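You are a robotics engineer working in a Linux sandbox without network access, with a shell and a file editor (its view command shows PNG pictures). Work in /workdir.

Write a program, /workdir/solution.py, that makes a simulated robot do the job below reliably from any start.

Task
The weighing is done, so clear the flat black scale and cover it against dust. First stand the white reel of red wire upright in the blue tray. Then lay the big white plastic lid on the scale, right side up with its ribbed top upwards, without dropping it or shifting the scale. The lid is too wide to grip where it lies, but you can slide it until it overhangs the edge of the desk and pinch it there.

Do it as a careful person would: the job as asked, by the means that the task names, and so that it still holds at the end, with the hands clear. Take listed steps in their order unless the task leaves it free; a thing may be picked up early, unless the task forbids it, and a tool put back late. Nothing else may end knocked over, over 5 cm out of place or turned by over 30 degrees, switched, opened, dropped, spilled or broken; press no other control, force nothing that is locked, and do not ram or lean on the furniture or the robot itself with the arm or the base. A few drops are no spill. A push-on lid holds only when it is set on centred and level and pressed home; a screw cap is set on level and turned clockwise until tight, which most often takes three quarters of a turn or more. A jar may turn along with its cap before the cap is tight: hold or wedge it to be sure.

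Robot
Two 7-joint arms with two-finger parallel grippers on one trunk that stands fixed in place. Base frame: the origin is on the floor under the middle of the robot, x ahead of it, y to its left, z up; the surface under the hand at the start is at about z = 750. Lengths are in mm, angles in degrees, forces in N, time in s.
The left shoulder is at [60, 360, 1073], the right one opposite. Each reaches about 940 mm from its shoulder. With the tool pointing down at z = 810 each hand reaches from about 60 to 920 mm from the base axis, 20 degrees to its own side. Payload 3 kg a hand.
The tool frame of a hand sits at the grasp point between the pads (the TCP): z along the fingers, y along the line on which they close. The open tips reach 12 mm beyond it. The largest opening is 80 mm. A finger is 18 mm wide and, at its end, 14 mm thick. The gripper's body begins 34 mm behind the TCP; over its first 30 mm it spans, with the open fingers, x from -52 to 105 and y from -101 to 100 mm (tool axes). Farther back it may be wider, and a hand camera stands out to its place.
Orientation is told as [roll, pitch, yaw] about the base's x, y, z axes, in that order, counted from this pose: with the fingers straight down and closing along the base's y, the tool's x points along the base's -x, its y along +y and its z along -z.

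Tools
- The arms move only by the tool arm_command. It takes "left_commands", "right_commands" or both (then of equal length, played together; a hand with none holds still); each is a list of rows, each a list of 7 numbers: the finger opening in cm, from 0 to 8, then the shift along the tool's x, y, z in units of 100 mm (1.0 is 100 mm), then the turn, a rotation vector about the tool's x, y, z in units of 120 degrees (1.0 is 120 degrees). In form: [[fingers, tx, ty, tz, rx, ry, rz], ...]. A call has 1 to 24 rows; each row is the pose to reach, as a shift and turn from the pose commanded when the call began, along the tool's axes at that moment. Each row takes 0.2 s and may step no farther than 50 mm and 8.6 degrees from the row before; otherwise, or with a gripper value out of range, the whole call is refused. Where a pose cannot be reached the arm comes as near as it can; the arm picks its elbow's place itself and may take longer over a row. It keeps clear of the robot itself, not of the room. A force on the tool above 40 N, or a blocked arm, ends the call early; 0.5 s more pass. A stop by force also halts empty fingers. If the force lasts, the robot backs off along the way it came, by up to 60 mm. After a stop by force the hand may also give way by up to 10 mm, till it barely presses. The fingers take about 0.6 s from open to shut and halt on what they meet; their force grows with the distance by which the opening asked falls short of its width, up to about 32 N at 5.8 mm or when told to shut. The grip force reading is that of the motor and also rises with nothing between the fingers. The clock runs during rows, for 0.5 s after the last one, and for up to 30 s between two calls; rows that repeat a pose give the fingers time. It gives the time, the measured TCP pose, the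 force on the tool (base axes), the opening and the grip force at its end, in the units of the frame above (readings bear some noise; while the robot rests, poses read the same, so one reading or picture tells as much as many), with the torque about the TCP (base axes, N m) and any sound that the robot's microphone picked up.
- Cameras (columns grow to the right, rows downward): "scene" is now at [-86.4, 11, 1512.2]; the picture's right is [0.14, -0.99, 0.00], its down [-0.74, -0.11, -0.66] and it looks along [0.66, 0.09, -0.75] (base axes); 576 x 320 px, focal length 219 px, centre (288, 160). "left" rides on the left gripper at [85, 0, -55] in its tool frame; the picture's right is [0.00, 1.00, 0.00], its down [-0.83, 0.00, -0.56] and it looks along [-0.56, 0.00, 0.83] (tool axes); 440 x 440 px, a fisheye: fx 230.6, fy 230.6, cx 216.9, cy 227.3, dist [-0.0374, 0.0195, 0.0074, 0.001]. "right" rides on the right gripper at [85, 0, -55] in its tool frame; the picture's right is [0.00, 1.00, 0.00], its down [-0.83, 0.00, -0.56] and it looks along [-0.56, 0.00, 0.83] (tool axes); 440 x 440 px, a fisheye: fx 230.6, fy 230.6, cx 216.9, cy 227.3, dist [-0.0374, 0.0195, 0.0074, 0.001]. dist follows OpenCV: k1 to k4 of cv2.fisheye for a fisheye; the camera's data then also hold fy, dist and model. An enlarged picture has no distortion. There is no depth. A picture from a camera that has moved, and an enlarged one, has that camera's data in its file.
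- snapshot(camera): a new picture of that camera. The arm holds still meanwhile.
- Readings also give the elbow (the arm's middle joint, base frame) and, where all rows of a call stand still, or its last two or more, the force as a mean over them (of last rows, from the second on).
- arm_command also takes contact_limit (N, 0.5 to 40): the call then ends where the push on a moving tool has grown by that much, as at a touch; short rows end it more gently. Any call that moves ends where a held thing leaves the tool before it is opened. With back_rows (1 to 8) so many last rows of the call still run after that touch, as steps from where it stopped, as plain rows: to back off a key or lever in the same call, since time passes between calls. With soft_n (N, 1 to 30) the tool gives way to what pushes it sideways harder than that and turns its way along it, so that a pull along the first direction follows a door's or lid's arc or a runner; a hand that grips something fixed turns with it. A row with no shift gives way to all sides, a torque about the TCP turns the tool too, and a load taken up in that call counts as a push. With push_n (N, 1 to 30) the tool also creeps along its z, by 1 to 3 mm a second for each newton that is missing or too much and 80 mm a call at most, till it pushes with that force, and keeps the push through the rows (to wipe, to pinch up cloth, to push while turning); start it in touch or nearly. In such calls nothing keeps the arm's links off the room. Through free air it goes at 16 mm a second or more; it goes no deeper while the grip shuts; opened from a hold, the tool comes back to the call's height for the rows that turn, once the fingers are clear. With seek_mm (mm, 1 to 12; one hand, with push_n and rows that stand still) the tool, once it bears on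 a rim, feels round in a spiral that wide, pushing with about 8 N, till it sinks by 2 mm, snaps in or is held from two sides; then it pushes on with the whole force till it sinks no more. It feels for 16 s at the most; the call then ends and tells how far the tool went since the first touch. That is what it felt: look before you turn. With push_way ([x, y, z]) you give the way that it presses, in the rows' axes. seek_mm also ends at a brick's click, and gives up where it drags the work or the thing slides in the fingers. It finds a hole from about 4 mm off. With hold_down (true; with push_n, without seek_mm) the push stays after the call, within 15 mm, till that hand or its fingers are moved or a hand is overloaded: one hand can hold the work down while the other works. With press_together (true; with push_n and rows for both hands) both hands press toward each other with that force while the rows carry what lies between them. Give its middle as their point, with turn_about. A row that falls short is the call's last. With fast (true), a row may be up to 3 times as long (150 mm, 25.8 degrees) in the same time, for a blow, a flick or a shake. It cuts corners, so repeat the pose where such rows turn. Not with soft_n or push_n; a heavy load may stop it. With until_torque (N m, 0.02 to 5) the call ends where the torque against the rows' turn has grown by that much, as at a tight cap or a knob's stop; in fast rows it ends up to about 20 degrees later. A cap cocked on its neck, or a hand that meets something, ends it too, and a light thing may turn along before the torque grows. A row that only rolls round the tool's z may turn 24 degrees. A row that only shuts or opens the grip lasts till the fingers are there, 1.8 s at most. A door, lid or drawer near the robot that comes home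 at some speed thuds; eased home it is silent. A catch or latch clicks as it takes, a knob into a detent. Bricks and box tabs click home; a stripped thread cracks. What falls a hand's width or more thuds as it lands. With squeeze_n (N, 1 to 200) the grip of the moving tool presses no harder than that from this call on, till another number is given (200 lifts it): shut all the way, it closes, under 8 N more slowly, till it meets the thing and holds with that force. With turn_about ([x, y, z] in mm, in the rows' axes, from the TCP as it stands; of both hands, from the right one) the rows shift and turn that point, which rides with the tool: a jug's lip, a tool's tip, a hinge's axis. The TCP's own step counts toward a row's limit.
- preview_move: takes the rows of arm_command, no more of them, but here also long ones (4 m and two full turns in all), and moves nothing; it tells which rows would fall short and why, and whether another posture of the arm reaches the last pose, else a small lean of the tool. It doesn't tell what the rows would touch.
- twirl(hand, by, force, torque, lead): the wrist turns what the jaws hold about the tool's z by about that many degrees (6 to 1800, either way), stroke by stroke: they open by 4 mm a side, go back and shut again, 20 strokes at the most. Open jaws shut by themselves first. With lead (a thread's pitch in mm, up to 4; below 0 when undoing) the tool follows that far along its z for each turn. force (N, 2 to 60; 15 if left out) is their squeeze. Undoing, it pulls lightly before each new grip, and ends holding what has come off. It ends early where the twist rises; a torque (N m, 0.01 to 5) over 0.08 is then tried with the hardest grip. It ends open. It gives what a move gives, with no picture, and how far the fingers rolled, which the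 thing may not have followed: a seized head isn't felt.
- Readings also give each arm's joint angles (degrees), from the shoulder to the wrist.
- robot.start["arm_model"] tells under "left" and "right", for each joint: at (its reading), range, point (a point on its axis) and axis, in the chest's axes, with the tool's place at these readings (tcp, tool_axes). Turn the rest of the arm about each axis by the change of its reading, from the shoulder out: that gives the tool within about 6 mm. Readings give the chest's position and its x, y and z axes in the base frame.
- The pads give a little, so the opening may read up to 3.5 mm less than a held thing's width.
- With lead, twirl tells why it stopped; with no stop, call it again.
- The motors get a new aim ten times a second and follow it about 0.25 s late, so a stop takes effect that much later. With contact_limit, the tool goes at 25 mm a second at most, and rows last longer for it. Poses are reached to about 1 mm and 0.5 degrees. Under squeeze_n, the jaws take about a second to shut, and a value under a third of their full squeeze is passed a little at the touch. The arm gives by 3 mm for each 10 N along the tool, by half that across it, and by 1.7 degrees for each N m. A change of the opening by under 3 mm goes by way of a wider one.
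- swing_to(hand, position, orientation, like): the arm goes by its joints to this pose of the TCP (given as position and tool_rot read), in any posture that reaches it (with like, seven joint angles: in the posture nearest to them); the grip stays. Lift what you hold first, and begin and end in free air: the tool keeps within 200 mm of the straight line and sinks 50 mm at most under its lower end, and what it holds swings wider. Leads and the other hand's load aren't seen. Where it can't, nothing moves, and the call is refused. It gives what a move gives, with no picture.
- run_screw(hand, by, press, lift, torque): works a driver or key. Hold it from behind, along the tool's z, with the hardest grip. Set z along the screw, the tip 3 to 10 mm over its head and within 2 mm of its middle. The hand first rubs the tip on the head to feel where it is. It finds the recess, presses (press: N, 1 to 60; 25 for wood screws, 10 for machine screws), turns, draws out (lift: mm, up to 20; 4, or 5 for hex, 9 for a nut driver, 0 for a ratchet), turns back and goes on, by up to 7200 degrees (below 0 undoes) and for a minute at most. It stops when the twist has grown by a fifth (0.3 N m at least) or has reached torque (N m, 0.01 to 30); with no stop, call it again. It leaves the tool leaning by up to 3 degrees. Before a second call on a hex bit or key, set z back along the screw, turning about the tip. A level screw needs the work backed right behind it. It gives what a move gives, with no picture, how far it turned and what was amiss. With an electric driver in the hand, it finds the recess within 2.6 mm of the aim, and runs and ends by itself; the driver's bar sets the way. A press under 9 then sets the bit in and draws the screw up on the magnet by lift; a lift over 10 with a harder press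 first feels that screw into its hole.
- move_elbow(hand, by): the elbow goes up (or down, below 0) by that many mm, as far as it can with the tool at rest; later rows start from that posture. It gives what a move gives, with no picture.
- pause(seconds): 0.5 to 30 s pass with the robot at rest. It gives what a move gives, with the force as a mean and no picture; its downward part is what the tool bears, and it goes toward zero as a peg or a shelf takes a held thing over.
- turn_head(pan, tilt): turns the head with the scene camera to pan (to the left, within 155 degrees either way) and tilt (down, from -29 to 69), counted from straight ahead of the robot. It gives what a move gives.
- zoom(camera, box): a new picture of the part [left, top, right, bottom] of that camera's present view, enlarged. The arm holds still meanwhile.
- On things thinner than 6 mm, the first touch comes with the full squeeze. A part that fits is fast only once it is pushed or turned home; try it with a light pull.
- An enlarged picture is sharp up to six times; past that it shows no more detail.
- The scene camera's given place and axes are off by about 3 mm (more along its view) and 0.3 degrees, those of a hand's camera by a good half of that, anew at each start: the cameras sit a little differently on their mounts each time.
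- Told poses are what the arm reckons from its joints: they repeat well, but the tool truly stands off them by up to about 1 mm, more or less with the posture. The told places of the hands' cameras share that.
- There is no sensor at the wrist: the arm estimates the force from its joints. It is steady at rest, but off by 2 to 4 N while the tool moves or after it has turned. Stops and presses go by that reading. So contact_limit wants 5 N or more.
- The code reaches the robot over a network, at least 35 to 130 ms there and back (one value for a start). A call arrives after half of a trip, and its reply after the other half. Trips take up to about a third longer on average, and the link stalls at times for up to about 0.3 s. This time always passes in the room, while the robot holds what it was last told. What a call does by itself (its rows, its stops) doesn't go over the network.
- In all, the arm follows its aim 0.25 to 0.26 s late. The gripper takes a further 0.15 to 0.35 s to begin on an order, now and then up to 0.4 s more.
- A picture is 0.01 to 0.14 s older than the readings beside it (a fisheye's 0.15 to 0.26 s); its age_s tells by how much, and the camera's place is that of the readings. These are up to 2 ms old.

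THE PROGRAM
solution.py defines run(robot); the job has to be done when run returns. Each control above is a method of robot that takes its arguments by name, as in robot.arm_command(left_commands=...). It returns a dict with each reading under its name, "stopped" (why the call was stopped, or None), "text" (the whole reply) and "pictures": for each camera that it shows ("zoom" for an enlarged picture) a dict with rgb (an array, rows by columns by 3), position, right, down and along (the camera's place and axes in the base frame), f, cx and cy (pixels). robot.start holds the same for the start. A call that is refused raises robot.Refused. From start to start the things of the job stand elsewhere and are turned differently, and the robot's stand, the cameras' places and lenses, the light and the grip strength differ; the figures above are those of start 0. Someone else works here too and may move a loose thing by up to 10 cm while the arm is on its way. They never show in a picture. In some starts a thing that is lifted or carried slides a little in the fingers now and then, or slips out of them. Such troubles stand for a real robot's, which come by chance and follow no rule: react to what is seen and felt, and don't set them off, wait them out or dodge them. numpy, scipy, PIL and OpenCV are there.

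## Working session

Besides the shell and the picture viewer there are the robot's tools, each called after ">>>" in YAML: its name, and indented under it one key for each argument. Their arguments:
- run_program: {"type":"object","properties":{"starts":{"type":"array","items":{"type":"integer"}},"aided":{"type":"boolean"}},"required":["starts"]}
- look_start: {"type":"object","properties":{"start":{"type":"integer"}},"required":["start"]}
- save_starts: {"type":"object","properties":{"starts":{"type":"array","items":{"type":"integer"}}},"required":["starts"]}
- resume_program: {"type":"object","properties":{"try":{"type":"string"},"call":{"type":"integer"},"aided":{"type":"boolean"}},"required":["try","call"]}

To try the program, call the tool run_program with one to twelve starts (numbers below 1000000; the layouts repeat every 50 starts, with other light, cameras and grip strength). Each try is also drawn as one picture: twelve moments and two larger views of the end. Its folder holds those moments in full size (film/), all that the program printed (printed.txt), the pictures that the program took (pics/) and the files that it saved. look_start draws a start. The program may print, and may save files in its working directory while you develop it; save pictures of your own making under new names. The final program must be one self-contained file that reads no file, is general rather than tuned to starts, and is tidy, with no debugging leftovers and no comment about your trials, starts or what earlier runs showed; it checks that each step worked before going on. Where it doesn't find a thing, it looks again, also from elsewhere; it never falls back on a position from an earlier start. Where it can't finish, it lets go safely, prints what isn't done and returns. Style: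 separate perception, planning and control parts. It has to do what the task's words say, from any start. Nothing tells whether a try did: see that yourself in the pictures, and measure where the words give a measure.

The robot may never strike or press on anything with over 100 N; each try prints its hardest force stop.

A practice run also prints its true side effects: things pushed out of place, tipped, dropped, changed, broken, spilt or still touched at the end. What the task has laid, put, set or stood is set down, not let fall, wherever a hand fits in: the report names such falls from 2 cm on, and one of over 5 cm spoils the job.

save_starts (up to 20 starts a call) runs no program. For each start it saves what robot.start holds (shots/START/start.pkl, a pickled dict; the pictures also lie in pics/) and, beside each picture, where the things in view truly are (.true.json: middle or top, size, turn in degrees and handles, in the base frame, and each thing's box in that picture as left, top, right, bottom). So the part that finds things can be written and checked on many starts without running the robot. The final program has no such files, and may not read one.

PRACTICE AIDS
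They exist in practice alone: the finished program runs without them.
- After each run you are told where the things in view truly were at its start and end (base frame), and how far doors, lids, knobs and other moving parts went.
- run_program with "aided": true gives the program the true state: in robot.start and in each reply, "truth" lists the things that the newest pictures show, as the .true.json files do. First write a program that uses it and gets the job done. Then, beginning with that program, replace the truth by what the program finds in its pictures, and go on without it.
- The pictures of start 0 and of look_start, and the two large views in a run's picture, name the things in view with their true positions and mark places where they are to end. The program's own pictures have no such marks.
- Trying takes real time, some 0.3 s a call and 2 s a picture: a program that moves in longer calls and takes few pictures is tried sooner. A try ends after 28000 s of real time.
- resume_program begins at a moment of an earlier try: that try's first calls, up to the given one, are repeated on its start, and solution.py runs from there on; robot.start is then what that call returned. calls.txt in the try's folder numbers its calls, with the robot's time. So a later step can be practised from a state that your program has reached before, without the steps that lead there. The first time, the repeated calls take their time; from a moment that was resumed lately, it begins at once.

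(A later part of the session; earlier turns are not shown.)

```bash
cd /workdir; cat src/a_head.py src/b_perception.py
```

```text
"""Stand the wire reel in the blue tray, then cover the scale with the big lid.

Lengths are in mm and angles in degrees, in the robot's base frame.
"""
from dataclasses import dataclass
from functools import cache
from itertools import product, takewhile
from typing import Callable

import cv2
import numpy as np
from scipy.spatial.transform import Rotation

DESK_Z = 750.0
UP = np.array([0.0, 0.0, 1.0])


# =============================================================================
# Geometry
# =============================================================================

def about_z(degrees):
    return Rotation.from_euler("z", degrees, degrees=True).as_matrix()


def heading(degrees):
    """The level unit vector at this angle from the base's x."""
    return about_z(degrees)[:, 0]


def bearing(vector):
    return float(np.degrees(np.arctan2(vector[1], vector[0])))


def wrap(angle, period):
    return (angle + period / 2) % period - period / 2


def level_distance(a, b):
    return float(np.linalg.norm(np.subtract(a[:2], b[:2])))


@dataclass(frozen=True)
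class Pose:
    """A hand's TCP, or the middle of a thing's foot with x along its length."""
    position: np.ndarray
    rotation: np.ndarray

    @staticmethod
    def level(x, y, z, yaw=0.0):
        return Pose(np.array([x, y, z], float), about_z(yaw))

    @property
    def yaw(self):
        return bearing(self.rotation[:, 0])

    @property
    def tilt(self):
        return float(np.degrees(np.arccos(np.clip(self.rotation[2, 2], -1, 1))))

    def flat(self):
        """The same place and yaw, lying level on the desk."""
        return Pose.level(*self.position[:2], DESK_Z, self.yaw)

    def to_base(self, points):
        return np.asarray(points, float) @ self.rotation.T + self.position

    def to_local(self, points):
        return (np.asarray(points, float) - self.position) @ self.rotation

    def shifted(self, by):
        return Pose(self.position + by, self.rotation)

    def at_height(self, z):
        return self.shifted(UP * (z - self.position[2]))

    def turned(self, rotation, pivot):
        return Pose(pivot + rotation @ (self.position - pivot), rotation @ self.rotation)

    def carried(self, start, end):
        """Where this pose goes when it rides on a frame that moves from start to end."""
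        return Pose(end.to_base(start.to_local(self.position)),
                    end.rotation @ start.rotation.T @ self.rotation)

    def turn_to(self, other):
        """The rotation vector from this pose to the other, in this pose's axes."""
        return Rotation.from_matrix(self.rotation.T @ other.rotation).as_rotvec(degrees=True)

    def towards(self, other, share):
        turn = Rotation.from_rotvec(self.turn_to(other) * share, degrees=True).as_matrix()
        return Pose(self.position + (other.position - self.position) * share,
                    self.rotation @ turn)


# =============================================================================
# Perception
# =============================================================================

WOOD_COLOUR = np.array([0.62, 0.43, 0.30], np.float32)  # where the lid's white is 1
HAND_CAMERA_PLACE = np.array([85.0, 0.0, -55.0])        # in the tool frame
HAND_CAMERA_AXES = np.array([[0.0, 1.0, 0.0], [-0.83, 0.0, -0.56], [-0.56, 0.0, 0.83]])


def whiteness(rgb):
    return 2 * rgb.min(axis=-1) - rgb.max(axis=-1)


def blueness(rgb):
    return np.minimum(rgb[..., 2] - rgb[..., 0], 0.25)


def greyness(rgb):
    """High on the glossy black scale, in its highlight too; low on wood, in shadow too."""
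    return 3 * (rgb[..., 2] - rgb[..., 0]) / (rgb[..., 2] + rgb[..., 0] + 0.6)


def greenness(rgb):
    return 2 * rgb[..., 1] - rgb[..., 0] - rgb[..., 2]


def brownness(rgb):
    return (rgb[..., 0] - rgb[..., 1]) / (rgb[..., 0] + 0.1) * 2


# How readily a fit shifts a thing along x, y and z, and turns it about them.
LEVEL = (30, 30, 1, 0, 0, 30)
UPRIGHT = (30, 30, 10, 0, 0, 0)
LOOSE = (30, 30, 10, 10, 10, 30)
LEAST_FALL = 0.06  # the least step of a picture measure that counts as an edge


@dataclass(frozen=True)
class Shape:
    """A thing whose plan is a rectangle with round corners."""
    name: str
    length: float
    width: float
    corner: float
    wall: tuple           # (inset, height) of the lower and the upper edge, as they show
    feature: Callable     # a picture measure that is higher on the thing than around it
    slack: tuple
    least_support: float  # the share of its outline that must show as an edge

    @property
    def height(self):
        return self.wall[-1][1]

    def rim(self, pose, height=0.0):
        """Points round the thing at this height above its foot."""
        return pose.to_base(self.outline()[0] + height * UP)

    @cache
    def outline(self, spacing=4.0):
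        """Points round the plan and their outward normals, in the thing's own frame."""
        core = np.array([self.length, self.width, 0.0]) / 2 - [self.corner, self.corner, 0.0]
        corners = core * [[1, 1, 0], [-1, 1, 0], [-1, -1, 0], [1, -1, 0]]
        arc_count = max(2, int(np.pi / 2 * self.corner / spacing))
        points, normals = [], []
        for i, centre in enumerate(corners):
            for k in range(arc_count):
                normals.append(heading(90 * (i + (k + 0.5) / arc_count)))
                points.append(centre + self.corner * normals[-1])
            side = corners[(i + 1) % 4] - centre
            count = int(np.linalg.norm(side) / spacing)
            for k in range(count):
                normals.append(heading(90 * (i + 1)))
                points.append(centre + side * (k + 0.5) / count + self.corner * normals[-1])
        return np.array(points), np.array(normals)

    def silhouette(self, pose, eye):
        """The points of the wall that bound the thing as seen from eye, and their normals."""
        points, normals = self.outline(min(4.0, self.width / 30))
        rings = np.array([points - inset * normals + z * UP for inset, z in self.wall])
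        sight = rings - pose.to_local(eye)
        outward = (sight * normals).sum(axis=-1) / np.maximum(-sight[..., 2], 1.0)
        chosen = rings[outward.argmax(axis=0), np.arange(len(points))]
        return pose.to_base(chosen), normals @ pose.rotation.T

    def distance(self, pose, points):
        """How far points lie outside the plan; below 0 inside it."""
        core = np.array([self.length, self.width]) / 2 - self.corner
        over = np.abs(pose.to_local(points)[..., :2]) - core
        outside = np.linalg.norm(np.maximum(over, 0), axis=-1)
        return outside + np.minimum(over.max(axis=-1), 0) - self.corner

    def extent(self, pose, direction):
        """How far the plan reaches from its middle along a level direction."""
        along = np.abs(direction @ pose.rotation)[:2]
        return float(along @ (np.array([self.length, self.width]) / 2 - self.corner) + self.corner)


LID = Shape("lid", 360, 300, 50, ((0, 2), (0, 22)), whiteness, LOOSE, 0.8)
SCALE = Shape("scale", 220, 170, 20, ((1.8, 4), (1.8, 18)), greyness, LEVEL, 0.7)
TRAY = Shape("tray", 150, 110, 2, ((0, 0), (0, 22)), blueness, LEVEL, 0.8)
REEL = Shape("reel", 66, 66, 33, ((-0.3, 46),), whiteness, UPRIGHT, 0.7)


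class View:
    """One picture, with its colours referred to the desk's wood."""

    def __init__(self, picture, opening=None):
        self.picture = picture
        self.opening = opening  # of the fingers in front of a hand camera
        self.eye = np.array(picture["position"], float)
        self.axes = np.array([picture[name] for name in ("right", "down", "along")], float)
        self.rgb = self._balanced(np.asarray(picture["rgb"], np.float32))
        self._hidden = np.zeros(self.rgb.shape[:2], np.uint8)
        self._features = {}

    @staticmethod
    def _balanced(rgb):
        rgb = cv2.GaussianBlur(rgb, (0, 0), 0.7)
        red, green, blue = np.moveaxis(rgb, -1, 0)
        wood = (red > 1.2 * green) & (red < 2.2 * green) & (green > 1.1 * blue) & (red > 40)
        if wood.mean() < 0.02:
            return rgb / np.percentile(rgb, 95)
        return rgb * (WOOD_COLOUR / np.median(rgb[wood], axis=0))

    def _rays(self, points):
        return (points - self.eye) @ self.axes.T

    def pixels(self, points):
        picture = self.picture
        x, y, z = np.moveaxis(self._rays(points), -1, 0)
        if picture.get("model") == "fisheye":
            radius = np.hypot(x, y) + 1e-9
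            angle = np.arctan2(radius, z)
            bend = sum(k * angle ** (2 * i + 2) for i, k in enumerate(picture["dist"]))
            scale = angle * (1 + bend) / radius
        else:
            scale = 1 / np.maximum(z, 1e-3)
        return np.stack([picture["f"] * x * scale + picture["cx"],
                         picture.get("fy", picture["f"]) * y * scale + picture["cy"]], axis=-1)

    def without(self, shape, pose):
        """Leaves out the part of the picture that a known thing takes up."""
        rims = np.vstack([shape.rim(pose), shape.rim(pose, shape.height)])
        hull = cv2.convexHull(self.pixels(rims).astype(np.int32))
        cv2.fillConvexPoly(self._hidden, hull, 1)
        cv2.polylines(self._hidden, [hull], True, 1, thickness=8)
        return self

    def sees(self, points):
        """Which points fall in the picture and are not behind the camera's own hand."""
        u, v = np.moveaxis(self.pixels(points).astype(int), -1, 0)
        rows, columns = self.rgb.shape[:2]
        seen = (u > 2) & (u < columns - 2) & (v > 2) & (v < rows - 2)
        seen &= self._hidden[v * seen, u * seen] == 0
        if self.opening is None:
            return seen
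        rays = self._rays(points)
        seen &= rays[..., 2] > np.cos(np.radians(61)) * np.linalg.norm(rays, axis=-1)
        in_tool = rays @ HAND_CAMERA_AXES
        to_fingers = (10 - HAND_CAMERA_PLACE[0]) / np.minimum(in_tool[..., 0], -1e-6)
        across = np.abs(in_tool[..., 1] * to_fingers)
        ahead = HAND_CAMERA_PLACE[2] + in_tool[..., 2] * to_fingers
        gap = self.opening / 2
        finger = (ahead < 18) & (across > gap - 8) & (across < gap + 45) & (to_fingers < 1)
        return seen & ~finger & (ahead > -22)

    def sample(self, feature, points):
        """A picture measure at a two-dimensional array of points."""
        if feature not in self._features:
            self._features[feature] = feature(self.rgb).astype(np.float32)
        uv = (self.pixels(points) - 0.5).astype(np.float32)
        return cv2.remap(self._features[feature], uv[..., 0], uv[..., 1], cv2.INTER_LINEAR,
                         borderMode=cv2.BORDER_REPLICATE)

    def edges(self, feature, points, normals, reach):
        """Where the measure falls most steeply along each normal, within reach of its point.

        Gives the offsets, the falls, a pixel's size there and which points are in sight.
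        """
        tangents = np.cross(UP, normals)
        here = self.pixels(points)
        out, along = self.pixels(points + normals) - here, self.pixels(points + tangents) - here
        area = np.abs(out[:, 0] * along[:, 1] - out[:, 1] * along[:, 0])
        pixel = np.linalg.norm(along, axis=1) / np.maximum(area, 1e-3)
        span = np.maximum(reach, 2.5 * pixel)
        offsets = np.linspace(-1, 1, 41) * span[:, None]

        def line(shift):
            return points[:, None] + (offsets + shift[:, None])[..., None] * normals[:, None]

        inner, outer = line(-1.2 * pixel), line(1.2 * pixel)
        fall = self.sample(feature, inner) - self.sample(feature, outer)
        peak = offsets[np.arange(len(points)), fall.argmax(axis=1)]
        strongest = fall.max(axis=1)
        near = np.abs(offsets - peak[:, None]) <= np.maximum(2 * pixel, span / 15)[:, None]
        weights = np.maximum(fall - 0.6 * strongest[:, None], 0) * near + 1e-9
        seen = self.sees(inner[:, 0]) & self.sees(points) & self.sees(outer[:, -1])
        return (offsets * weights).sum(axis=1) / weights.sum(axis=1), strongest, pixel, seen


@dataclass(frozen=True)
class Sighting:
    pose: Pose
    seen: float     # the share of the outline that is in sight
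    support: float  # the share of that which lies on an edge of the picture
    spread: float   # how far, for each pixel of error, the pose could be off


def robust_solve(rows, targets, weights, scale):
    """Damped least squares that gives up on rows which miss by much more than scale."""
    solution = np.zeros(rows.shape[1])
    for loosening in (4, 2, 1, 1, 1):
        kept = weights / (1 + ((targets - rows @ solution) / (scale * loosening)) ** 2) ** 2
        normal = rows.T @ (rows * kept[:, None]) + np.eye(rows.shape[1])
        solution = np.linalg.solve(normal, rows.T @ (kept * targets))
    return solution, np.linalg.inv(normal)


def fit_outline(views, shape, pose, slack=None):
    """Moves a guessed pose until the shape's silhouette lies on the pictures' edges."""
    lever, slack = shape.length / 2, np.array(slack or shape.slack, float)
    for reach in (14, 14, 10, 7, 5, 3, 3):
        parts = []
        for view in views:
            points, normals = shape.silhouette(pose, view.eye)
            across = np.cross(points - view.eye, np.cross(pose.rotation[:, 2], normals))
            across /= (across * normals).sum(axis=1, keepdims=True)
            rows = np.hstack([across, np.cross(points - pose.position, across) / lever]) * slack
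            parts.append((rows, *view.edges(shape.feature, points, normals, reach)))
        rows, offset, fall, pixel, seen = (np.concatenate(part) for part in zip(*parts))
        usable = seen & (fall > LEAST_FALL)
        noise = np.maximum(pixel, 0.8)
        weights = usable * np.clip(fall / (3 * LEAST_FALL), 0, 1) / noise ** 2
        solution, variance = robust_solve(rows, offset, weights, np.maximum(noise, reach / 4))
        step = np.clip(solution * slack, -2 * reach, 2 * reach)
        turn = Rotation.from_rotvec(step[3:] / lever).as_matrix()
        pose = pose.turned(turn, pose.position).shifted(step[:3])
    on_edge = usable & (np.abs(offset - rows @ solution) < np.maximum(1.2 * pixel, 2.0))
    return Sighting(pose, float(seen.reshape(len(views), -1).any(axis=0).mean()),
                    float(on_edge.sum() / max(seen.sum(), 1)),
                    float((np.sqrt(np.diag(variance)) * slack)[[0, 1, 5]].max()))


def candidates(view, shape, foot_z, middle, radius, count=4):
    """Level poses near middle at which the shape's outline matches the picture best."""
    cell = 2.0 if shape.length < 100 else 4.0
    half = int((shape.length + shape.width) / 2.6 / cell) + 2
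    steps = np.arange(-half - int(radius / cell), half + int(radius / cell) + 1) * cell
    x, y = np.meshgrid(middle[0] + steps, middle[1] + steps, indexing="ij")
    plane = np.stack([x, y, np.full_like(x, foot_z + np.mean([z for _, z in shape.wall]))], -1)
    seen = cv2.erode(view.sees(plane).astype(np.float32), np.ones((5, 5)))
    slopes = np.array(np.gradient(cv2.GaussianBlur(view.sample(shape.feature, plane), (0, 0), 1.3)))
    slopes *= seen / (np.linalg.norm(slopes, axis=0) + 0.03)

    points, normals = shape.outline(cell)
    yaws = [0.0] if shape.length == 2 * shape.corner else np.arange(0, 180, 600 / shape.length)
    best, best_yaw = np.full(x.shape, -1.0), np.zeros(x.shape)
    for yaw in yaws:
        turn = about_z(yaw)
        i, j = (np.rint(points @ turn.T / cell).astype(int)[:, :2] + half).T
        score = np.zeros(x.shape, np.float32)
        for axis in (0, 1):
            template = np.zeros((2 * half + 1, 2 * half + 1), np.float32)
            np.add.at(template, (i, j), -(normals @ turn.T)[:, axis] / len(points))
            score += cv2.filter2D(slopes[axis], -1, template, borderType=cv2.BORDER_CONSTANT)
        best_yaw[score > best] = yaw
        best = np.maximum(best, score)

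    best[np.hypot(x - middle[0], y - middle[1]) > radius] = -1
    found = []
    for _ in range(count):
        at = np.unravel_index(best.argmax(), best.shape)
        found.append(Pose.level(x[at], y[at], foot_z, best_yaw[at]))
        best[np.hypot(x - x[at], y - y[at]) < shape.width / 8] = -1
    return found


def has_hub(view, reel):
    """Whether a white disc has the reel's dark hole in its middle."""
    circle = np.array([heading(angle) for angle in range(0, 360, 30)])
    rings = reel.to_base(np.array([2.5 * circle, 12 * circle]) + REEL.height * UP)
    hole, flange = np.median(view.sample(whiteness, rings), axis=1)
    return flange - hole > 0.12


def convincing(view, shape, sighting, least_seen):
    return (sighting.support >= shape.least_support and sighting.seen >= least_seen
            and sighting.spread < 3 and sighting.pose.tilt < 20
            and (shape is not REEL or has_hub(view, sighting.pose)))


def locate(view, shape, guess, radius, least_seen=0.6):
    """The pose of a thing within radius of a guessed pose, or None."""
    fit = fit_outline([view], shape, guess)
    if convincing(view, shape, fit, least_seen) and fit.support > 0.9:
        return fit.pose
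    poses = candidates(view, shape, guess.position[2], guess.position, radius)
    fits = [fit] + [fit_outline([view], shape, pose) for pose in poses]
    fits = [fit for fit in fits if convincing(view, shape, fit, least_seen)
            and abs(fit.pose.position[2] - guess.position[2]) < 30]
    return max(fits, key=lambda fit: fit.support ** 2 * fit.seen).pose if fits else None


def facing_display(view, scale):
    """The scale's pose with x towards the end that has the display and the tare button."""
    patch = np.array([[[x, y, SCALE.height] for y in range(-26, 27, 4)] for x in range(77, 97, 3)])
    other = scale.turned(about_z(180), scale.position)
    return max(scale, other, key=lambda pose: view.sample(greenness, pose.to_base(patch)).mean())


def locate_desk_edge(view, scale):
    """A pose on the desk's front edge before the scale, x pointing into the desk, or None."""
    ahead = np.arange(-420.0, -SCALE.extent(scale, heading(0)) - 10, 3.0)
    aside = np.arange(-380.0, 260.0, 4.0)
    x, y = np.meshgrid(scale.position[0] + ahead, scale.position[1] + aside, indexing="ij")
    plane = np.stack([x, y, np.full_like(x, DESK_Z)], axis=-1)
    brown, seen = view.sample(brownness, plane), view.sees(plane)
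    rise = np.clip(brown[4:] - brown[:-4], -0.25, 0.25) * (seen[4:] & seen[:-4])
    edge = Pose.level(x[rise.sum(axis=1).argmax() + 2, 0], scale.position[1], DESK_Z)
    for reach in (25, 14, 7, 4):
        points = edge.to_base(aside[:, None] * heading(90))
        normals = np.tile(-edge.rotation[:, 0], (len(points), 1))
        offset, fall, pixel, seen = view.edges(brownness, points, normals, reach)
        rows = np.stack([-np.ones_like(aside), np.radians(aside)], axis=1)
        usable = seen & (fall > LEAST_FALL)
        (shift, turn), _ = robust_solve(rows, offset, 10.0 * usable, max(reach / 4, 1.5))
        edge = Pose.level(*edge.to_base([shift, 0, 0]), edge.yaw + turn)
    on_edge = usable & (np.abs(offset - rows @ [shift, turn]) < np.maximum(pixel, 2.0))
    return edge if on_edge.sum() > max(40, 0.6 * seen.sum()) else None
```

```bash
cd /workdir; cat src/c_planning.py src/d_control.py
```

```text
# =============================================================================
# Planning
# =============================================================================

SHOULDERS = {"left": np.array([60.0, 360.0, 1073.0]), "right": np.array([60.0, -360.0, 1073.0])}
FINGERS_DOWN = np.diag([-1.0, 1.0, -1.0])
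DOWNWARD_REACH = 765.0  # from a shoulder, level, with the fingers down at the desk
NEAREST_REACH = 330.0
VANTAGE_REACH = 730.0
LEANING_REACH = 895.0
OPEN, SHUT = 80.0, 0.0
TIP = 12.0              # from the TCP to the finger tips
FINGER_HALF_WIDTH = 9.0

TRAY_FLOOR = 2.0
REEL_GRIP_HEIGHT = 29.0     # of the TCP: the pads are on the wire, under the upper flange
REEL_GRIP_SETBACK = 6.0     # of the TCP from the reel's axis, so that the palm clears it
REEL_CARRY_Z = DESK_Z + 42  # of the reel's foot
REEL_LEAN = 35.0            # puts the hand camera straight above the reel

HOLD_HEIGHT = 20.0    # of the TCP above the desk, with the fingers beside the lid
HOLD_PLAY = 3.0       # between the fingers and a corner of the lid while they slide it
LANDING_PLAY = 16.0
ELBOW_ROOM = np.array([30.0, -45.0, 0.0])  # from the pinch's spot to where the lid can turn

OVERHANG = 41.0       # of the lid beyond the desk's edge, for the pinch
PINCH_DEPTH = 21.0    # of the TCP behind the lid's edge: the skirt hooks behind the pad
PINCH_HEIGHT = 20.0   # of the TCP above the lid's foot
PINCH_PITCH = 11.0    # the flattest that the hand can lie at the height of the desk
HOOK_PITCH = 35.0     # steep enough for the lower finger to pass the lid's edge
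LID_CARRY_Z = DESK_Z + 32  # of the lid's lowest point, well above the tare button
RELEASE_SETBACK = 15.0     # of the TCP from the desk's edge, so that the lower finger can sink
TARE_RELIEF = 36.0    # the lid lies this far off the button's end, or its weight would press it


def down_hand(point, yaw=0.0):
    return Pose(np.array(point, float), about_z(yaw) @ FINGERS_DOWN)


def within(reach, hand, point):
    """The point, drawn in level towards the hand's shoulder until it is within reach of it."""
    excess = max(level_distance(point, SHOULDERS[hand]) - reach, 0)
    return point - excess * heading(bearing(point - SHOULDERS[hand]))


def vantage(hand, point):
    """A pose from which the hand's camera looks down on point and all round it."""
    above = np.array([max(point[0] + 20, 430), point[1], DESK_Z + 330])
    return down_hand(within(VANTAGE_REACH, hand, above))


def parked(hand):
    return down_hand([450, 1.5 * SHOULDERS[hand][1], DESK_Z + 350])


def leaning_hand(point, standoff=0.0):
    """The right hand, leaning away from its shoulder, standoff short of point."""
    out, lean = heading(bearing(point - SHOULDERS["right"])), np.radians(REEL_LEAN)
    z = np.sin(lean) * out - np.cos(lean) * UP
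    x = np.cos(lean) * out + np.sin(lean) * UP
    return Pose(point - standoff * z, np.column_stack([x, np.cross(z, x), z]))


def reel_grip(foot):
    """Where the TCP is to be to grip a reel that stands at foot."""
    out = heading(bearing(foot - SHOULDERS["right"]))
    return foot + REEL_GRIP_HEIGHT * UP - REEL_GRIP_SETBACK * out


def pinching_hand(point, yaw, pitch):
    """The right hand pointing along yaw and pitch below level, one finger above the other."""
    z = np.cos(np.radians(pitch)) * heading(yaw) - np.sin(np.radians(pitch)) * UP
    x = heading(yaw + 90)
    return Pose(np.array(point, float), np.column_stack([x, np.cross(z, x), z]))


def joints_like(posture, point):
    """Rough joint angles of the right arm that tell its three postures apart."""
    out = bearing(point - SHOULDERS["right"])
    return {"down": [out, 10, 0, 120, 0, 50, out],
            "leaning": [out, 30, 0, 110, 0, 70, -180],
            "pinching": [76, 15, 0, 143, -100, 70, -112]}[posture]


def stands_in(reel, tray):
    inside = TRAY.distance(tray, reel.position) < -(REEL.corner - 4)
    return inside and reel.position[2] < DESK_Z + TRAY_FLOOR + 10


def reel_spot(tray):
    """Where the reel is to hang before it is set down: over the tray's middle, or as near."""
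    middle = tray.at_height(REEL_CARRY_Z).position
    return middle + np.clip(within(LEANING_REACH, "right", middle) - middle, -14, 14)


def reel_route(start, end, lid):
    """The corner of a way from start to end that keeps the reel from passing over the lid."""
    aside = heading(bearing(end - start) + 90)
    aside *= np.sign(aside @ (start - lid.position))
    for bulge in (0, 30, 60, 90):
        corner = (start + end) / 2 + bulge * aside
        way = np.vstack([np.linspace(start, corner, 10), np.linspace(corner, end, 10)])
        if LID.distance(lid, way).min() > REEL.corner + 10:
            break
    return corner


def squared(lid, edge):
    """The same lid, with its own x along the side that is to face the robot."""
    turn = edge.yaw + 90 - lid.yaw
    return Pose(lid.position, lid.rotation @ about_z(turn - wrap(turn, 180)))


def skew(lid, other):
    return wrap(other.yaw - lid.yaw, 180)


def gap(lid, shape, pose):
    """The level distance between the lid and another thing; below 0 where they overlap."""
    return float(LID.distance(lid, shape.rim(pose)).min())


def near_side(lid, edge):
    """The middle of the foot of the lid's side that faces the robot."""
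    return squared(lid, edge).to_base([0, LID.width / 2, 0])


def overhang(lid, edge):
    return -float(edge.to_local(near_side(lid, edge))[0])


def can_pinch(lid, edge, margin):
    return (abs(overhang(lid, edge) - OVERHANG) < margin
            and abs(wrap(lid.yaw - edge.yaw - 90, 180)) < margin / 2)


def pinch_spot(scale, edge):
    """Where the lid is slid to: beside the scale, with a long side beyond the desk's edge."""
    aside = SCALE.extent(scale, edge.rotation[:, 1]) + 25 + LID.length / 2
    middle = edge.to_base([LID.width / 2 - OVERHANG, edge.to_local(scale.position)[1] - aside, 0])
    return Pose.level(*middle, edge.yaw + 90)


def cover_spot(scale):
    """Where the lid is to end."""
    return Pose.level(*scale.to_base([-TARE_RELIEF, 0, 0])[:2], DESK_Z, scale.yaw)


def covers(lid, scale):
    return LID.distance(lid, SCALE.rim(scale)).max() < -4 and lid.tilt < 2.5


def lid_track(lid, end, scale, tray):
    """Small steps of the lid from where it lies to end, bent away from the scale and the tray."""
    turn = np.linalg.norm(lid.turn_to(end))
    count = int(max(level_distance(lid.position, end.position) / 7, turn / 2)) + 1
    track = [lid]
    for share in np.arange(1, count + 1) / count:
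        pose = lid.towards(end, share)
        for shape, place, away in ((SCALE, scale, heading(-90)), (TRAY, tray, heading(180))):
            room = min(15, gap(lid, shape, place), gap(end, shape, place)) - 1
            while gap(pose, shape, place) < room:
                pose = pose.shifted(away)
        track.append(pose)
    return track


def astride(lid, corner, play):
    """An open hand with a finger on each side of a corner of the lid, play short of touching."""
    out = lid.rotation @ corner / np.sqrt(2)
    centre = lid.to_base(corner * [LID.length / 2 - LID.corner, LID.width / 2 - LID.corner, 0])
    touching = LID.corner * np.sqrt(2) - OPEN / 2 + FINGER_HALF_WIDTH
    return down_hand(centre + (touching + play) * out + HOLD_HEIGHT * UP, bearing(out))


def can_hold(lid, corners, play, scale, tray):
    """Whether the hands reach these corners, with their fingers clear of the scale and the tray."""
    hands = {hand: astride(lid, corner, play) for hand, corner in corners.items()}
    fingers = np.vstack([pose.to_base([[0, side * (OPEN / 2 + 7), 0] for side in (-1, 1)])
                         for pose in hands.values()])
    return (all(NEAREST_REACH < level_distance(pose.position, SHOULDERS[hand]) < DOWNWARD_REACH
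                for hand, pose in hands.items())
            and hands["left"].position[1] > hands["right"].position[1] + 130
            and min(SCALE.distance(scale, fingers).min(), TRAY.distance(tray, fingers).min()) > 16)


def hand_paths(track, corners):
    """For each hand: where it lands, the poses in which it takes the lid along, where it leaves."""
    paths = {}
    for hand, corner in corners.items():
        path = [astride(track[0], corner, LANDING_PLAY),
                *(astride(lid, corner, HOLD_PLAY) for lid in track),
                astride(track[-1], corner, LANDING_PLAY)]
        middle = path[len(path) // 2]
        if middle.rotation[:, 0] @ (middle.position - SHOULDERS[hand]) > 0:
            path = [pose.turned(about_z(180), pose.position) for pose in path]
        paths[hand] = path
    return paths


def plan_shove(lid, spot, scale, tray):
    """The paths of two hands that hold the lid by opposite corners and slide it towards spot.

    Gives None where no such slide would bring it much nearer.
    """
    def way_left(pose):
        return level_distance(pose.position, spot.position) + 3.5 * abs(skew(pose, spot))

    turn = skew(lid, spot)
    turns = (turn, turn - 180 * np.sign(turn)) if abs(turn) > 60 else (turn,)
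    best, least = None, max(way_left(lid) - 40, way_left(lid) / 2)
    for turn, end in product(turns, (spot.position, spot.position + ELBOW_ROOM)):
        whole = lid_track(lid, Pose.level(*end, lid.yaw + turn), scale, tray)
        for signs in product((1, -1), (1, -1), (0,)):
            corners = {"left": np.array(signs), "right": -np.array(signs)}
            track = list(takewhile(
                lambda pose: can_hold(pose, corners, HOLD_PLAY, scale, tray), whole))
            while track and not can_hold(track[-1], corners, LANDING_PLAY, scale, tray):
                track.pop()
            if (track and way_left(track[-1]) < least
                    and can_hold(lid, corners, LANDING_PLAY, scale, tray)):
                best, least = hand_paths(track, corners), way_left(track[-1])
    return best


def plan_drag(lid, spot, scale, tray):
    """The path of the right hand, pressed on the lid, that takes it to where there is room."""
    hand = down_hand(lid.position + [40, 30, 0])
    track = lid_track(lid, Pose(spot.position + ELBOW_ROOM, lid.rotation), scale, tray)
    return [hand.carried(lid, pose) for pose in track]


def resting(lid):
    """The lid at the height at which its lowest point is on the desk."""
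    return lid.shifted(UP * (DESK_Z - LID.rim(lid)[:, 2].min()))


def plan_pinch(lid, edge, goal):
    """The point and the yaw of the pinch.

    The fingers point at the lid's middle, from far enough to the right that the wrist
    will clear the left arm's foot at the goal.
    """
    lid = squared(resting(lid), edge)
    slant = np.arcsin(np.clip((goal.position[1] - 185) / 350, 0, 0.3))
    inward = LID.width / 2 - PINCH_DEPTH
    point = lid.to_base([-inward * np.tan(slant), inward, PINCH_HEIGHT])
    return point, lid.yaw - 90 + np.degrees(slant)


def hook_pose(point, yaw, lid, edge):
    """The open hand, steep, with its lower finger just outside the lid's edge near point."""
    lid = squared(lid, edge)
    along = lid.to_local(point)[0]
    outside = lid.to_base([along, LID.width / 2 - 2, 0])
    return pinching_hand([*outside[:2], point[2]], yaw, HOOK_PITCH)


def plan_release(hand, lid, goal, edge):
    """The point and the yaw at which the hand lets the held lid down.

    That is as near the goal as the hand gets with its lower finger clear of the desk.
    """
    yaw = bearing(hand.rotation[:, 2]) + skew(lid, goal)
    point = hand.carried(squared(lid, edge), squared(goal, edge)).position
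    too_far = max(edge.to_local(point)[0] + RELEASE_SETBACK, 0)
    return point - too_far * edge.rotation[:, 0], yaw


def carrying_hand(point, yaw):
    """The hand that holds the lid at point, as flat as the arm can lay it at that height."""
    pitch = np.interp(point[2] - DESK_Z, (30, 37, 50, 65, 81), (PINCH_PITCH, 9, 7, 4, 1))
    return pinching_hand(point, yaw, pitch)


def plan_lowering(point, yaw, lead):
    """Hand poses that set the lid's far side down, lead beyond its place, then its near side."""
    return [carrying_hand([point[0] + share * lead, point[1], DESK_Z + height], yaw)
            for share, height in ((1.0, 65), (0.7, 50), (0.3, 37), (0.0, 30))
            if DESK_Z + height < point[2]]


def plan_nudge(lid, goal, edge):
    """From where to where the open fingers push the lid's near side, so that it ends at goal."""
    frame = Pose.level(*near_side(goal, edge), squared(goal, edge).yaw - 90)
    behind, aside, _ = frame.to_local(near_side(lid, edge))
    correction = np.clip(aside, 0.25 * behind, -0.25 * behind)
    height = TIP + 6
    start = frame.to_base([behind - FINGER_HALF_WIDTH - 16, aside, height])
    end = frame.to_base([-FINGER_HALF_WIDTH - 2, aside - correction, height])
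    return down_hand(start, frame.yaw), down_hand(end, frame.yaw)


# =============================================================================
# Control
# =============================================================================

ROWS_PER_CALL = 24


class Setback(Exception):
    """A step did not work out; it may on another attempt."""


class Arms:
    """Moves both hands by poses in the base frame, and takes pictures."""

    def __init__(self, robot):
        self.robot = robot
        self.reading = robot.start
        self.aim = {hand: self.pose(hand) for hand in SHOULDERS}
        self.opening = {hand: OPEN for hand in SHOULDERS}
        self.posture = "down"  # of the right arm

    def pose(self, hand):
        turn = Rotation.from_euler("xyz", self.reading[hand + "_tool_rot"], degrees=True)
        return Pose(np.array(self.reading[hand + "_position"], float),
                    turn.as_matrix() @ FINGERS_DOWN)

    def width(self, hand):
        return self.reading[hand + "_width"]

    def look(self, camera):
        picture = self.robot.snapshot(camera=camera)["pictures"][camera]
        return View(picture, self.width(camera) if camera in SHOULDERS else None)

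    def _row(self, hand, pose):
        aim = self.aim[hand]
        row = [self.opening[hand] / 10, *aim.to_local(pose.position) / 100, *aim.turn_to(pose) / 120]
        return [float(value) for value in row]

    def _send(self, rows, ends, **options):
        """Runs one call. Gives why it stopped early, or None."""
        try:
            self.reading = self.robot.arm_command(
                **{hand + "_commands": rows[hand] for hand in rows}, **options)
        except self.robot.Refused as refusal:
            raise Setback(f"a move was refused: {refusal}") from refusal
        short = "out of reach" in self.reading["text"]
        stopped = self.reading["stopped"]
        self.aim.update({hand: self.pose(hand) for hand in ends} if short or stopped else ends)
        miss = max(np.linalg.norm(self.aim[hand].position - ends[hand].position) for hand in ends)
        if short and not stopped and miss > 4:
            raise Setback("a hand fell short of its pose")
        return stopped

    def _run(self, paths, **options):
        for first in range(0, len(next(iter(paths.values()))), ROWS_PER_CALL):
            part = {hand: path[first:first + ROWS_PER_CALL] for hand, path in paths.items()}
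            rows = {hand: [self._row(hand, pose) for pose in path] for hand, path in part.items()}
            stopped = self._send(rows, {hand: path[-1] for hand, path in part.items()}, **options)
            if stopped:
                return stopped
        return None

    def _straight(self, goals, step, turn):
        count = max(max(np.linalg.norm(goal.position - self.aim[hand].position) / step,
                        np.linalg.norm(self.aim[hand].turn_to(goal)) / turn, 1)
                    for hand, goal in goals.items())
        shares = np.arange(1, np.ceil(count) + 1) / np.ceil(count)
        return {hand: [self.aim[hand].towards(goal, share) for share in shares]
                for hand, goal in goals.items()}

    def follow(self, paths, settle=0, **options):
        """Takes the hands through their poses together, a row for each."""
        stopped = self._run({hand: path + path[-1:] * settle for hand, path in paths.items()},
                            **options)
        if stopped:
            raise Setback(stopped)

    def move(self, step=35, turn=6, settle=1, **goals):
        """Takes the named hands straight to their poses."""
        self.follow(self._straight(goals, step, turn), settle)

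    def feel(self, force, step=2, **goals):
        """Moves the named hands slowly. Tells whether one met something on the way."""
        return bool(self._run(self._straight(goals, step, 2), contact_limit=force))

    def grip(self, hand, opening, settle=2, **options):
        self.opening[hand] = opening
        self.follow({hand: [self.aim[hand]]}, settle, **options)

    def ease_open(self, hand, opening):
        """Opens slowly, so that what rests on a finger sinks with it."""
        start, aim = self.width(hand), self.aim[hand]
        rows = []
        for width in np.arange(start + 4, opening + 4, 4)[:ROWS_PER_CALL // 2]:
            self.opening[hand] = min(width, OPEN)
            rows += [self._row(hand, aim)] * 2
        if rows:
            self._send({hand: rows}, {hand: aim})

    def reach(self, posture, pose):
        """Takes the right hand to a pose in free air, in the named posture of its arm."""
        if posture == self.posture:
            self.move(right=pose)
            return
        angles = Rotation.from_matrix(pose.rotation @ FINGERS_DOWN).as_euler("xyz", degrees=True)
        try:
            self.reading = self.robot.swing_to(
                hand="right", position=pose.position.tolist(), orientation=angles.tolist(),
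                like=joints_like(posture, pose.position))
        except self.robot.Refused as refusal:
            raise Setback(f"a swing was refused: {refusal}") from refusal
        self.aim["right"] = self.pose("right")
        if self.reading["stopped"]:
            raise Setback(self.reading["stopped"])
        self.posture = posture

    def rise(self, z):
        """Takes each hand that is lower than z straight up to it."""
        goals = {hand: aim.at_height(z) for hand, aim in self.aim.items() if aim.position[2] < z - 1}
        if goals:
            self.move(step=25, settle=0, **goals)
```

```bash
cd /workdir; cat src/e_job.py src/z_dev.py
```

```text
# =============================================================================
# The job
# =============================================================================

CLEAR_Z = DESK_Z + 150  # a TCP at this height passes over everything that is handled
REEL_WIDTHS = (40, 70)  # what the fingers read with the reel between them
LID_WIDTHS = (3, 28)
ATTEMPTS = 5


class Job:
    def __init__(self, robot):
        self.robot = robot
        self.arms = Arms(robot)
        self.scale = self.tray = self.lid = self.reel = self.edge = None
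        self.held = None  # the shape that the right hand's fingers are round

    # ----- Looking -----------------------------------------------------------

    def survey(self):
        """Finds the scale, the tray and the lid anywhere on the desk."""
        found = {}
        middle = Pose.level(650, 0, DESK_Z)

        def search(view):
            for shape in (SCALE, LID, TRAY):
                pose = found.get(shape) or locate(view, shape, middle, 480)
                if pose:
                    found[shape] = pose

        self.arms.rise(CLEAR_Z)
        for x, left, right in ((500, 220, -200), (660, 300, -80), (560, 60, -340)):
            self.arms.move(left=vantage("left", [x, left]), right=vantage("right", [x, right]))
            search(self.arms.look("right"))
            search(self.arms.look("left"))
            if len(found) == 3:
                break
        else:
            self.arms.move(left=parked("left"), right=parked("right"))
            self.robot.turn_head(pan=0, tilt=50)
            search(self.arms.look("scene"))
        for shape in (SCALE, LID, TRAY):
            if shape not in found:
                raise Setback(f"the {shape.name} was not found")
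        self.scale, self.lid, self.tray = (found[shape].at_height(DESK_Z)
                                           for shape in (SCALE, LID, TRAY))

    def views_over(self, hand, point):
        """Pictures from above point and, if more are asked for, from round about."""
        for shift in ((0, 0, 0), (-60, 50, 0), (60, -50, 0), (-60, -90, 0)):
            self.arms.move(**{hand: vantage(hand, point + shift)})
            yield self.arms.look(hand)

    def find_lid(self, hand, guess=None):
        guess = guess or self.lid
        for view in self.views_over(hand, guess.position):
            lid = locate(view, LID, guess, 250)
            if lid:
                self.lid = lid
                return lid
        raise Setback("the lid was not found")

    def measure_scale(self):
        """Measures the bare scale and the desk's edge before it."""
        for view in self.views_over("left", self.scale.position):
            scale = locate(view.without(LID, self.lid), SCALE, self.scale, 200)
            edge = scale and locate_desk_edge(view, scale)
            if edge:
                self.scale, self.edge = facing_display(view, scale).at_height(DESK_Z), edge
                return
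        raise Setback("the scale and the desk's edge were not found")

    def find_reel(self, guess):
        """Looks for the reel round a guessed pose, with the right hand leaning over it."""
        for standoff, shift in ((140, (0, 0, 0)), (220, (0, 0, 0)), (200, (-60, -70, 0))):
            grip = reel_grip(guess.position + shift)
            self.arms.reach("leaning", leaning_hand(grip, standoff))
            view = self.arms.look("right")
            for z in (guess.position[2], DESK_Z, DESK_Z + SCALE.height):
                reel = locate(view, REEL, guess.at_height(z), standoff + 40)
                if reel:
                    self.reel = reel
                    return reel
        raise Setback("the reel was not found standing")

    # ----- The reel ----------------------------------------------------------

    def stand_reel_in_tray(self):
        self.arms.move(left=parked("left"))
        reel = self.find_reel(self.reel or self.scale.shifted(SCALE.height * UP))
        if not stands_in(reel, self.tray):
            self.pick_reel()
            self.carry_reel()
            self.set_reel_down()
            self.check_reel()

    def pick_reel(self):
        """Closes in on the reel, looking again at each stage, and grips it."""
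        arms = self.arms
        arms.grip("right", OPEN, settle=0)
        for _ in range(ATTEMPTS):
            aimed = self.reel
            grip = reel_grip(aimed.position)
            arms.move(right=leaning_hand(grip, 65))
            self.reel = locate(arms.look("right"), REEL, aimed, 130) or self.find_reel(aimed)
            if level_distance(self.reel.position, aimed.position) > 8:
                continue
            aimed = self.reel
            grip = reel_grip(aimed.position)
            if not arms.feel(right=leaning_hand(grip), force=12, step=5):
                seen = locate(arms.look("right"), REEL, aimed, 40, least_seen=0.3)
                if seen and level_distance(seen.position, aimed.position) < 6:
                    break
            arms.move(right=leaning_hand(grip, 65), step=15)
        else:
            raise Setback("the fingers did not get round the reel")
        self.held = REEL
        arms.grip("right", SHUT, squeeze_n=200)
        self.check_hold(REEL_WIDTHS)

    def check_hold(self, widths):
        if not widths[0] < self.arms.width("right") < widths[1]:
            self.arms.grip("right", SHUT)
        if not widths[0] < self.arms.width("right") < widths[1]:
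            raise Setback(f"the {self.held.name} is not in the fingers")

    def move_reel(self, position, step):
        """Takes the held reel's foot to position, then looks at how it hangs."""
        arms = self.arms
        before = arms.aim["right"]
        grip = before.position + position - self.reel.position
        try:
            arms.move(right=leaning_hand(grip), step=step)
        finally:
            self.reel = self.reel.carried(before, arms.aim["right"])
        self.check_hold(REEL_WIDTHS)
        view = arms.look("right")
        self.reel = locate(view, REEL, self.reel, 30, least_seen=0.3) or self.reel
        return view

    def carry_reel(self):
        """Carries the reel low until it hangs over the middle of the tray."""
        self.move_reel(self.reel.at_height(REEL_CARRY_Z).position, step=10)
        start = self.reel.at_height(REEL_CARRY_Z).position
        self.move_reel(reel_route(start, reel_spot(self.tray), self.lid), step=25)
        for _ in range(ATTEMPTS):
            view = self.move_reel(reel_spot(self.tray), step=25)
            tray = locate(view.without(REEL, self.reel), TRAY, self.tray, 150, least_seen=0.3)
            self.tray = (tray or self.find_tray()).at_height(DESK_Z)
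            if tray and level_distance(self.reel.position, reel_spot(tray)) < 6:
                return
        raise Setback("the reel did not get over the tray")

    def find_tray(self):
        """Draws the held reel back from where the tray was, and looks for the tray."""
        for back in ((-110, 0, 0), (-130, 90, 0)):
            view = self.move_reel(reel_spot(self.tray) + back, step=25)
            tray = locate(view.without(REEL, self.reel), TRAY, self.tray, 200, least_seen=0.3)
            if tray:
                return tray
        raise Setback("the tray was not found")

    def set_reel_down(self):
        """Lowers the reel until it stands, lets go and draws back."""
        arms = self.arms
        before = arms.aim["right"]
        for _ in range(2):
            lowest = arms.aim["right"].at_height(DESK_Z + REEL_GRIP_HEIGHT - 6)
            holding = arms.width("right") > REEL_WIDTHS[0]
            if not holding or arms.feel(right=lowest, force=5):
                break
        self.reel = self.reel.carried(before, arms.aim["right"])
        arms.grip("right", OPEN)
        self.held = None
        arms.move(right=leaning_hand(arms.aim["right"].position, 110), step=20)

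    def check_reel(self):
        reel = self.find_reel(self.reel.at_height(DESK_Z))
        tray = locate(self.arms.look("right").without(REEL, reel), TRAY, self.tray, 150, 0.4)
        self.tray = (tray or self.tray).at_height(DESK_Z)
        if not stands_in(reel, self.tray):
            raise Setback("the reel does not stand in the tray")

    # ----- The lid -----------------------------------------------------------

    def cover_scale(self):
        arms = self.arms
        self.point_right_hand_down()
        lid = self.find_lid("right")
        if self.edge is None or gap(lid, SCALE, self.scale) > 0:
            self.measure_scale()
        if not covers(lid, self.scale):
            self.slide_lid_out()
            self.pinch_lid()
            self.carry_lid()
            self.lay_lid_down()
        self.centre_lid()
        arms.rise(CLEAR_Z)

    def point_right_hand_down(self):
        arms = self.arms
        arms.move(left=parked("left"))
        if arms.posture != "down":
            x, y, _ = arms.aim["right"].position
            over = np.array([np.clip(x, 400, 650), np.clip(y, -200, 100), CLEAR_Z + 50])
            arms.move(right=Pose(over, arms.aim["right"].rotation) if arms.posture == "leaning"
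                      else pinching_hand([350, 60, CLEAR_Z], 0, 25))
            arms.reach("down", down_hand(over))

    def slide_lid_out(self):
        """Slides the lid until a long side overhangs the desk's edge beside the scale."""
        spot = pinch_spot(self.scale, self.edge)
        for _ in range(2 * ATTEMPTS):
            lid = self.lid.flat()
            if gap(lid, SCALE, self.scale) < -10:
                if can_pinch(lid, self.edge, 22):
                    return
                raise Setback("the lid lies on part of the scale and cannot be pinched there")
            if can_pinch(lid, self.edge, 7) and -14 < lid.position[1] - spot.position[1] < 30:
                return
            paths = self.lid.tilt < 2.5 and plan_shove(lid, spot, self.scale, self.tray)
            if paths:
                self.shove_lid(paths)
            else:
                self.drag_lid(plan_drag(lid, spot, self.scale, self.tray))
            self.arms.rise(CLEAR_Z)
            self.arms.move(left=vantage("left", self.scale.position))
            self.find_lid("right")
        raise Setback("the lid did not slide to the desk's edge")

    def shove_lid(self, paths):
        """Sets the open hands astride two corners of the lid and slides it along between them."""
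        arms = self.arms
        landings = {hand: path[0] for hand, path in paths.items()}
        arms.move(**{hand: pose.at_height(CLEAR_Z) for hand, pose in landings.items()})
        arms.move(**{hand: pose.shifted(35 * UP) for hand, pose in landings.items()}, step=25)
        if (not self.lid_is_unmoved(7) or arms.feel(**landings, force=8, step=5)
                or not self.lid_is_unmoved(7)):
            return
        arms.move(**{hand: path[1] for hand, path in paths.items()}, step=4, settle=0)
        self.slide_lid({hand: path[2:-1] for hand, path in paths.items()})
        arms.move(**{hand: path[-1] for hand, path in paths.items()}, step=5, settle=0)

    def drag_lid(self, path):
        """Presses the right hand's finger tips on the lid and draws it along."""
        arms = self.arms
        top = DESK_Z + LID.height + TIP
        arms.move(right=path[0].at_height(CLEAR_Z), left=vantage("left", self.scale.position))
        arms.move(right=path[0].at_height(top + 28), step=25)
        if arms.feel(right=path[0].at_height(top - 12), force=5) and self.lid_is_unmoved(25):
            pressed = [pose.at_height(arms.pose("right").position[2] - 3.2) for pose in path]
            arms.move(right=pressed[0])
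            self.slide_lid({"right": pressed})

    def slide_lid(self, paths):
        before = self.arms.aim["right"]
        try:
            self.arms.follow(paths, settle=2)
        finally:
            self.lid = self.lid.carried(before, self.arms.aim["right"])

    def lid_is_unmoved(self, tolerance):
        """Checks, with both hands' cameras, that nobody has moved the lid meanwhile."""
        fit = fit_outline([self.arms.look(hand) for hand in SHOULDERS], LID, self.lid.flat(), LEVEL)
        return fit.support > 0.5 and level_distance(fit.pose.position, self.lid.position) < tolerance

    def pinch_lid(self):
        """Hooks the lower finger under the lid's overhanging side and grips."""
        arms = self.arms
        arms.move(left=parked("left"))
        arms.move(right=down_hand([450, -100, CLEAR_Z + 50]))
        arms.reach("pinching", pinching_hand([340, 40, CLEAR_Z], 0, 15))
        point, yaw = plan_pinch(self.find_lid("left"), self.edge, cover_spot(self.scale))
        arms.move(right=hook_pose(point, yaw, self.lid, self.edge).shifted(70 * UP))
        lid = self.find_lid("left")
        if not can_pinch(lid, self.edge, 22 if gap(lid, SCALE, self.scale) < 0 else 12):
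            raise Setback("the lid no longer overhangs as the pinch needs")
        point, yaw = plan_pinch(lid, self.edge, cover_spot(self.scale))
        hook = hook_pose(point, yaw, lid, self.edge)
        arms.move(right=hook.shifted(70 * UP), settle=0)
        if arms.feel(right=hook, force=12, step=5):
            raise Setback("the finger met something beside the lid")
        self.held = LID
        arms.move(right=pinching_hand(point, yaw, PINCH_PITCH), step=5, turn=4)
        arms.grip("right", SHUT, settle=1, squeeze_n=7)
        arms.grip("right", SHUT, squeeze_n=200)
        self.check_hold(LID_WIDTHS)

    def move_lid(self, *poses, step, turn=2):
        """Moves the hand that holds the lid."""
        arms = self.arms
        before = arms.aim["right"]
        try:
            for pose in poses:
                arms.move(right=pose, step=step, turn=turn)
        finally:
            after = arms.aim["right"]
            turned = about_z(bearing(after.rotation[:, 2]) - bearing(before.rotation[:, 2]))
            self.lid = self.lid.turned(turned, before.position).shifted(after.position - before.position)
        self.check_hold(LID_WIDTHS)

    def carry_lid(self):
        """Lifts the lid just clear of the scale and carries it there, along the desk's edge."""
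        arms = self.arms
        hand = arms.aim["right"]
        yaw = bearing(hand.rotation[:, 2])
        self.move_lid(*(carrying_hand(hand.at_height(DESK_Z + height).position, yaw)
                        for height in (50, 76)), step=8)
        goal = cover_spot(self.scale)
        for _ in range(2 * ATTEMPTS):
            lid, hand = self.find_lid("left"), arms.aim["right"]
            if lid.tilt > 12:
                raise Setback("the lid hangs too steeply in the fingers")
            sag = LID_CARRY_Z - LID.rim(lid)[:, 2].min()
            point, yaw = plan_release(hand, lid, goal, self.edge)
            way = (point - hand.position) * [1, 1, 0]
            if np.linalg.norm(way) < 4 and abs(skew(lid, goal)) < 1.5:
                return
            if abs(sag) > 5:
                # Raising the hand also flattens it, which lifts the far side as much again.
                self.move_lid(carrying_hand(hand.position + 0.6 * sag * UP,
                                            bearing(hand.rotation[:, 2])), step=8)
            else:
                self.move_lid(carrying_hand(hand.position + way, yaw), step=18)
        raise Setback("the lid did not get over the scale")

    def lay_lid_down(self, lead=10):
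        """Sets the lid's far side on the desk, lets the near side sink, and unhooks."""
        arms = self.arms
        hand = arms.aim["right"]
        yaw = bearing(hand.rotation[:, 2])
        if LID_WIDTHS[0] < arms.width("right") < LID_WIDTHS[1]:
            self.move_lid(*plan_lowering(hand.position, yaw, lead), step=4, turn=1)
            arms.ease_open("right", 48)
        arms.grip("right", OPEN)
        hand = arms.aim["right"]
        lid = self.find_lid("left", self.lid.flat())
        point = hand.at_height(min(hand.position[2], DESK_Z + PINCH_HEIGHT + 4)).position
        hook = hook_pose(point, yaw, lid, self.edge)
        arms.move(right=hook, step=5, turn=4)
        self.held = None
        arms.move(right=hook.at_height(DESK_Z + 110), step=15)

    def centre_lid(self):
        """Pushes the laid lid in from the desk's edge until it is round the scale."""
        arms = self.arms
        goal = cover_spot(self.scale)
        self.point_right_hand_down()
        for _ in range(3):
            lid = self.find_lid("right")
            if self.edge.to_local(goal.position)[0] - self.edge.to_local(lid.position)[0] < 12:
                break
            start, end = plan_nudge(lid, goal, self.edge)
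            arms.move(right=start.at_height(CLEAR_Z))
            arms.move(right=start.shifted(35 * UP), step=25)
            if not arms.feel(right=start, force=12, step=5):
                arms.feel(right=end, force=12, step=4)
                arms.move(right=arms.aim["right"].towards(start, 0.25), step=5, settle=0)
            self.lid = goal
            arms.rise(CLEAR_Z)
        if not covers(self.lid, self.scale):
            raise Setback("the lid does not cover the scale")

    # ----- The whole ---------------------------------------------------------

    def let_go(self):
        """Sets down what is held and takes both hands up."""
        for _ in range(2):
            try:
                if self.held is REEL:
                    self.set_reel_down()
                elif self.held is LID:
                    self.lay_lid_down(lead=0)
                self.arms.rise(CLEAR_Z)
                return True
            except Setback as setback:
                print(f"While letting go: {setback}.")
        return False

    def attempt(self, step):
        """Does a step, beginning it afresh after a setback. Tells whether it got done."""
        for _ in range(ATTEMPTS):
            try:
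                step()
                return True
            except Setback as setback:
                print(f"Setback: {setback}.")
                if not self.let_go():
                    break
        return False


def run(robot):
    job = Job(robot)
    steps = (("find the scale, the tray and the lid", job.survey),
             ("stand the reel in the tray", job.stand_reel_in_tray),
             ("lay the lid on the scale", job.cover_scale))
    for done, (_, step) in enumerate(steps):
        if not job.attempt(step):
            print("Not done: " + "; ".join(words for words, _ in steps[done:]) + ".")
            return
    print("Done: the reel stands in the tray and the lid covers the scale.")


# ---- development only
_run = run
_LOG = []
_TRUTH = {}
def _log(*a): _LOG.append(' '.join(str(x) for x in a))
class _Proxy:
    def __init__(s, r): s._r = r; s.start = r.start; s.Refused = r.Refused; s.n = 0
    def __getattr__(s, name):
        f = getattr(s._r, name)
        def g(**kw):
            import inspect
            who = [fr.function for fr in inspect.stack()[1:9] if fr.function not in ('_send','_run','follow','g','attempt','<genexpr>')][:3]
            try: rep = f(**kw)
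            except s.Refused as e:
                _log('REFUSED', name, who, e); print('REFUSED', name, who, str(e)[:150]); raise
            s.n += 1
            for t in rep.get('truth') or []:
                if 'centre' in t: _TRUTH[t['name']] = t
            if 'left_position' in rep and name != 'snapshot':
                hs = [h for h in ('left','right') if h+'_commands' in kw or kw.get('hand')==h]
                extra = [l for l in rep['text'].split('\n') if 'reach' in l or 'heard' in l]
                line = '%d t%.0f %s ' % (s.n, rep['time'], '<'.join(who)) + ' | '.join('%s %s w%.1f g%.0f F%s q%s' % (h[0], rep[h+'_position'], rep[h+'_width'], rep[h+'_gripper_force'], rep[h+'_wrist_force'], [int(v) for v in rep[h+'_joint angles']]) for h in hs)
                line += ' %s %s' % (rep['stopped'] or '', ' '.join(extra))
                _log(line)
                if extra or (rep['stopped'] and ('contact_limit' not in kw or '40 N' in rep['stopped'] or 'left' in rep['stopped'].replace('left hand',''))): print('!', s.n, '<'.join(who), (rep['stopped'] or '')[:110], ' '.join(extra)[:160])
            else: _log(s.n, name, kw.get('camera',''), '<'.join(who))
            return rep
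        return g
_NAMES = {'lid':'box lid','scale':'parts scale','tray':'blue board tray','reel':'red wire reel'}
_locate = locate
def locate(view, shape, guess, radius, least_seen=0.6):
    p = _locate(view, shape, guess, radius, least_seen); T = _TRUTH.get(_NAMES[shape.name])
    f = p and fit_outline([view], shape, p)
    _log('    ', shape.name, p and (p.position.round(1).tolist(), round(p.yaw,1), 'tilt %.1f seen %.2f sup %.2f spr %.2f' % (p.tilt, f.seen, f.support, f.spread)), T and ('TRUE', T['centre'], T['yaw'], T['tilt'], T['foot_top_z']) or '')
    return p
_edge = locate_desk_edge
def locate_desk_edge(view, scale):
    e = _edge(view, scale); _log('     edge', e and (e.position.round(1).tolist(), round(e.yaw,2))); return e
_fit = fit_outline
def fit_outline(views, shape, pose, slack=None):
    f = _fit(views, shape, pose, slack)
    if len(views) > 1: _log('     touchfit', (f.pose.position-pose.position).round(1), 'seen %.2f sup %.2f spr %.2f' % (f.seen, f.support, f.spread))
    return f
def run(robot):
    try: _run(_Proxy(robot))
    finally: open('log.txt','w').write('\n'.join(_LOG)+'\n')
```

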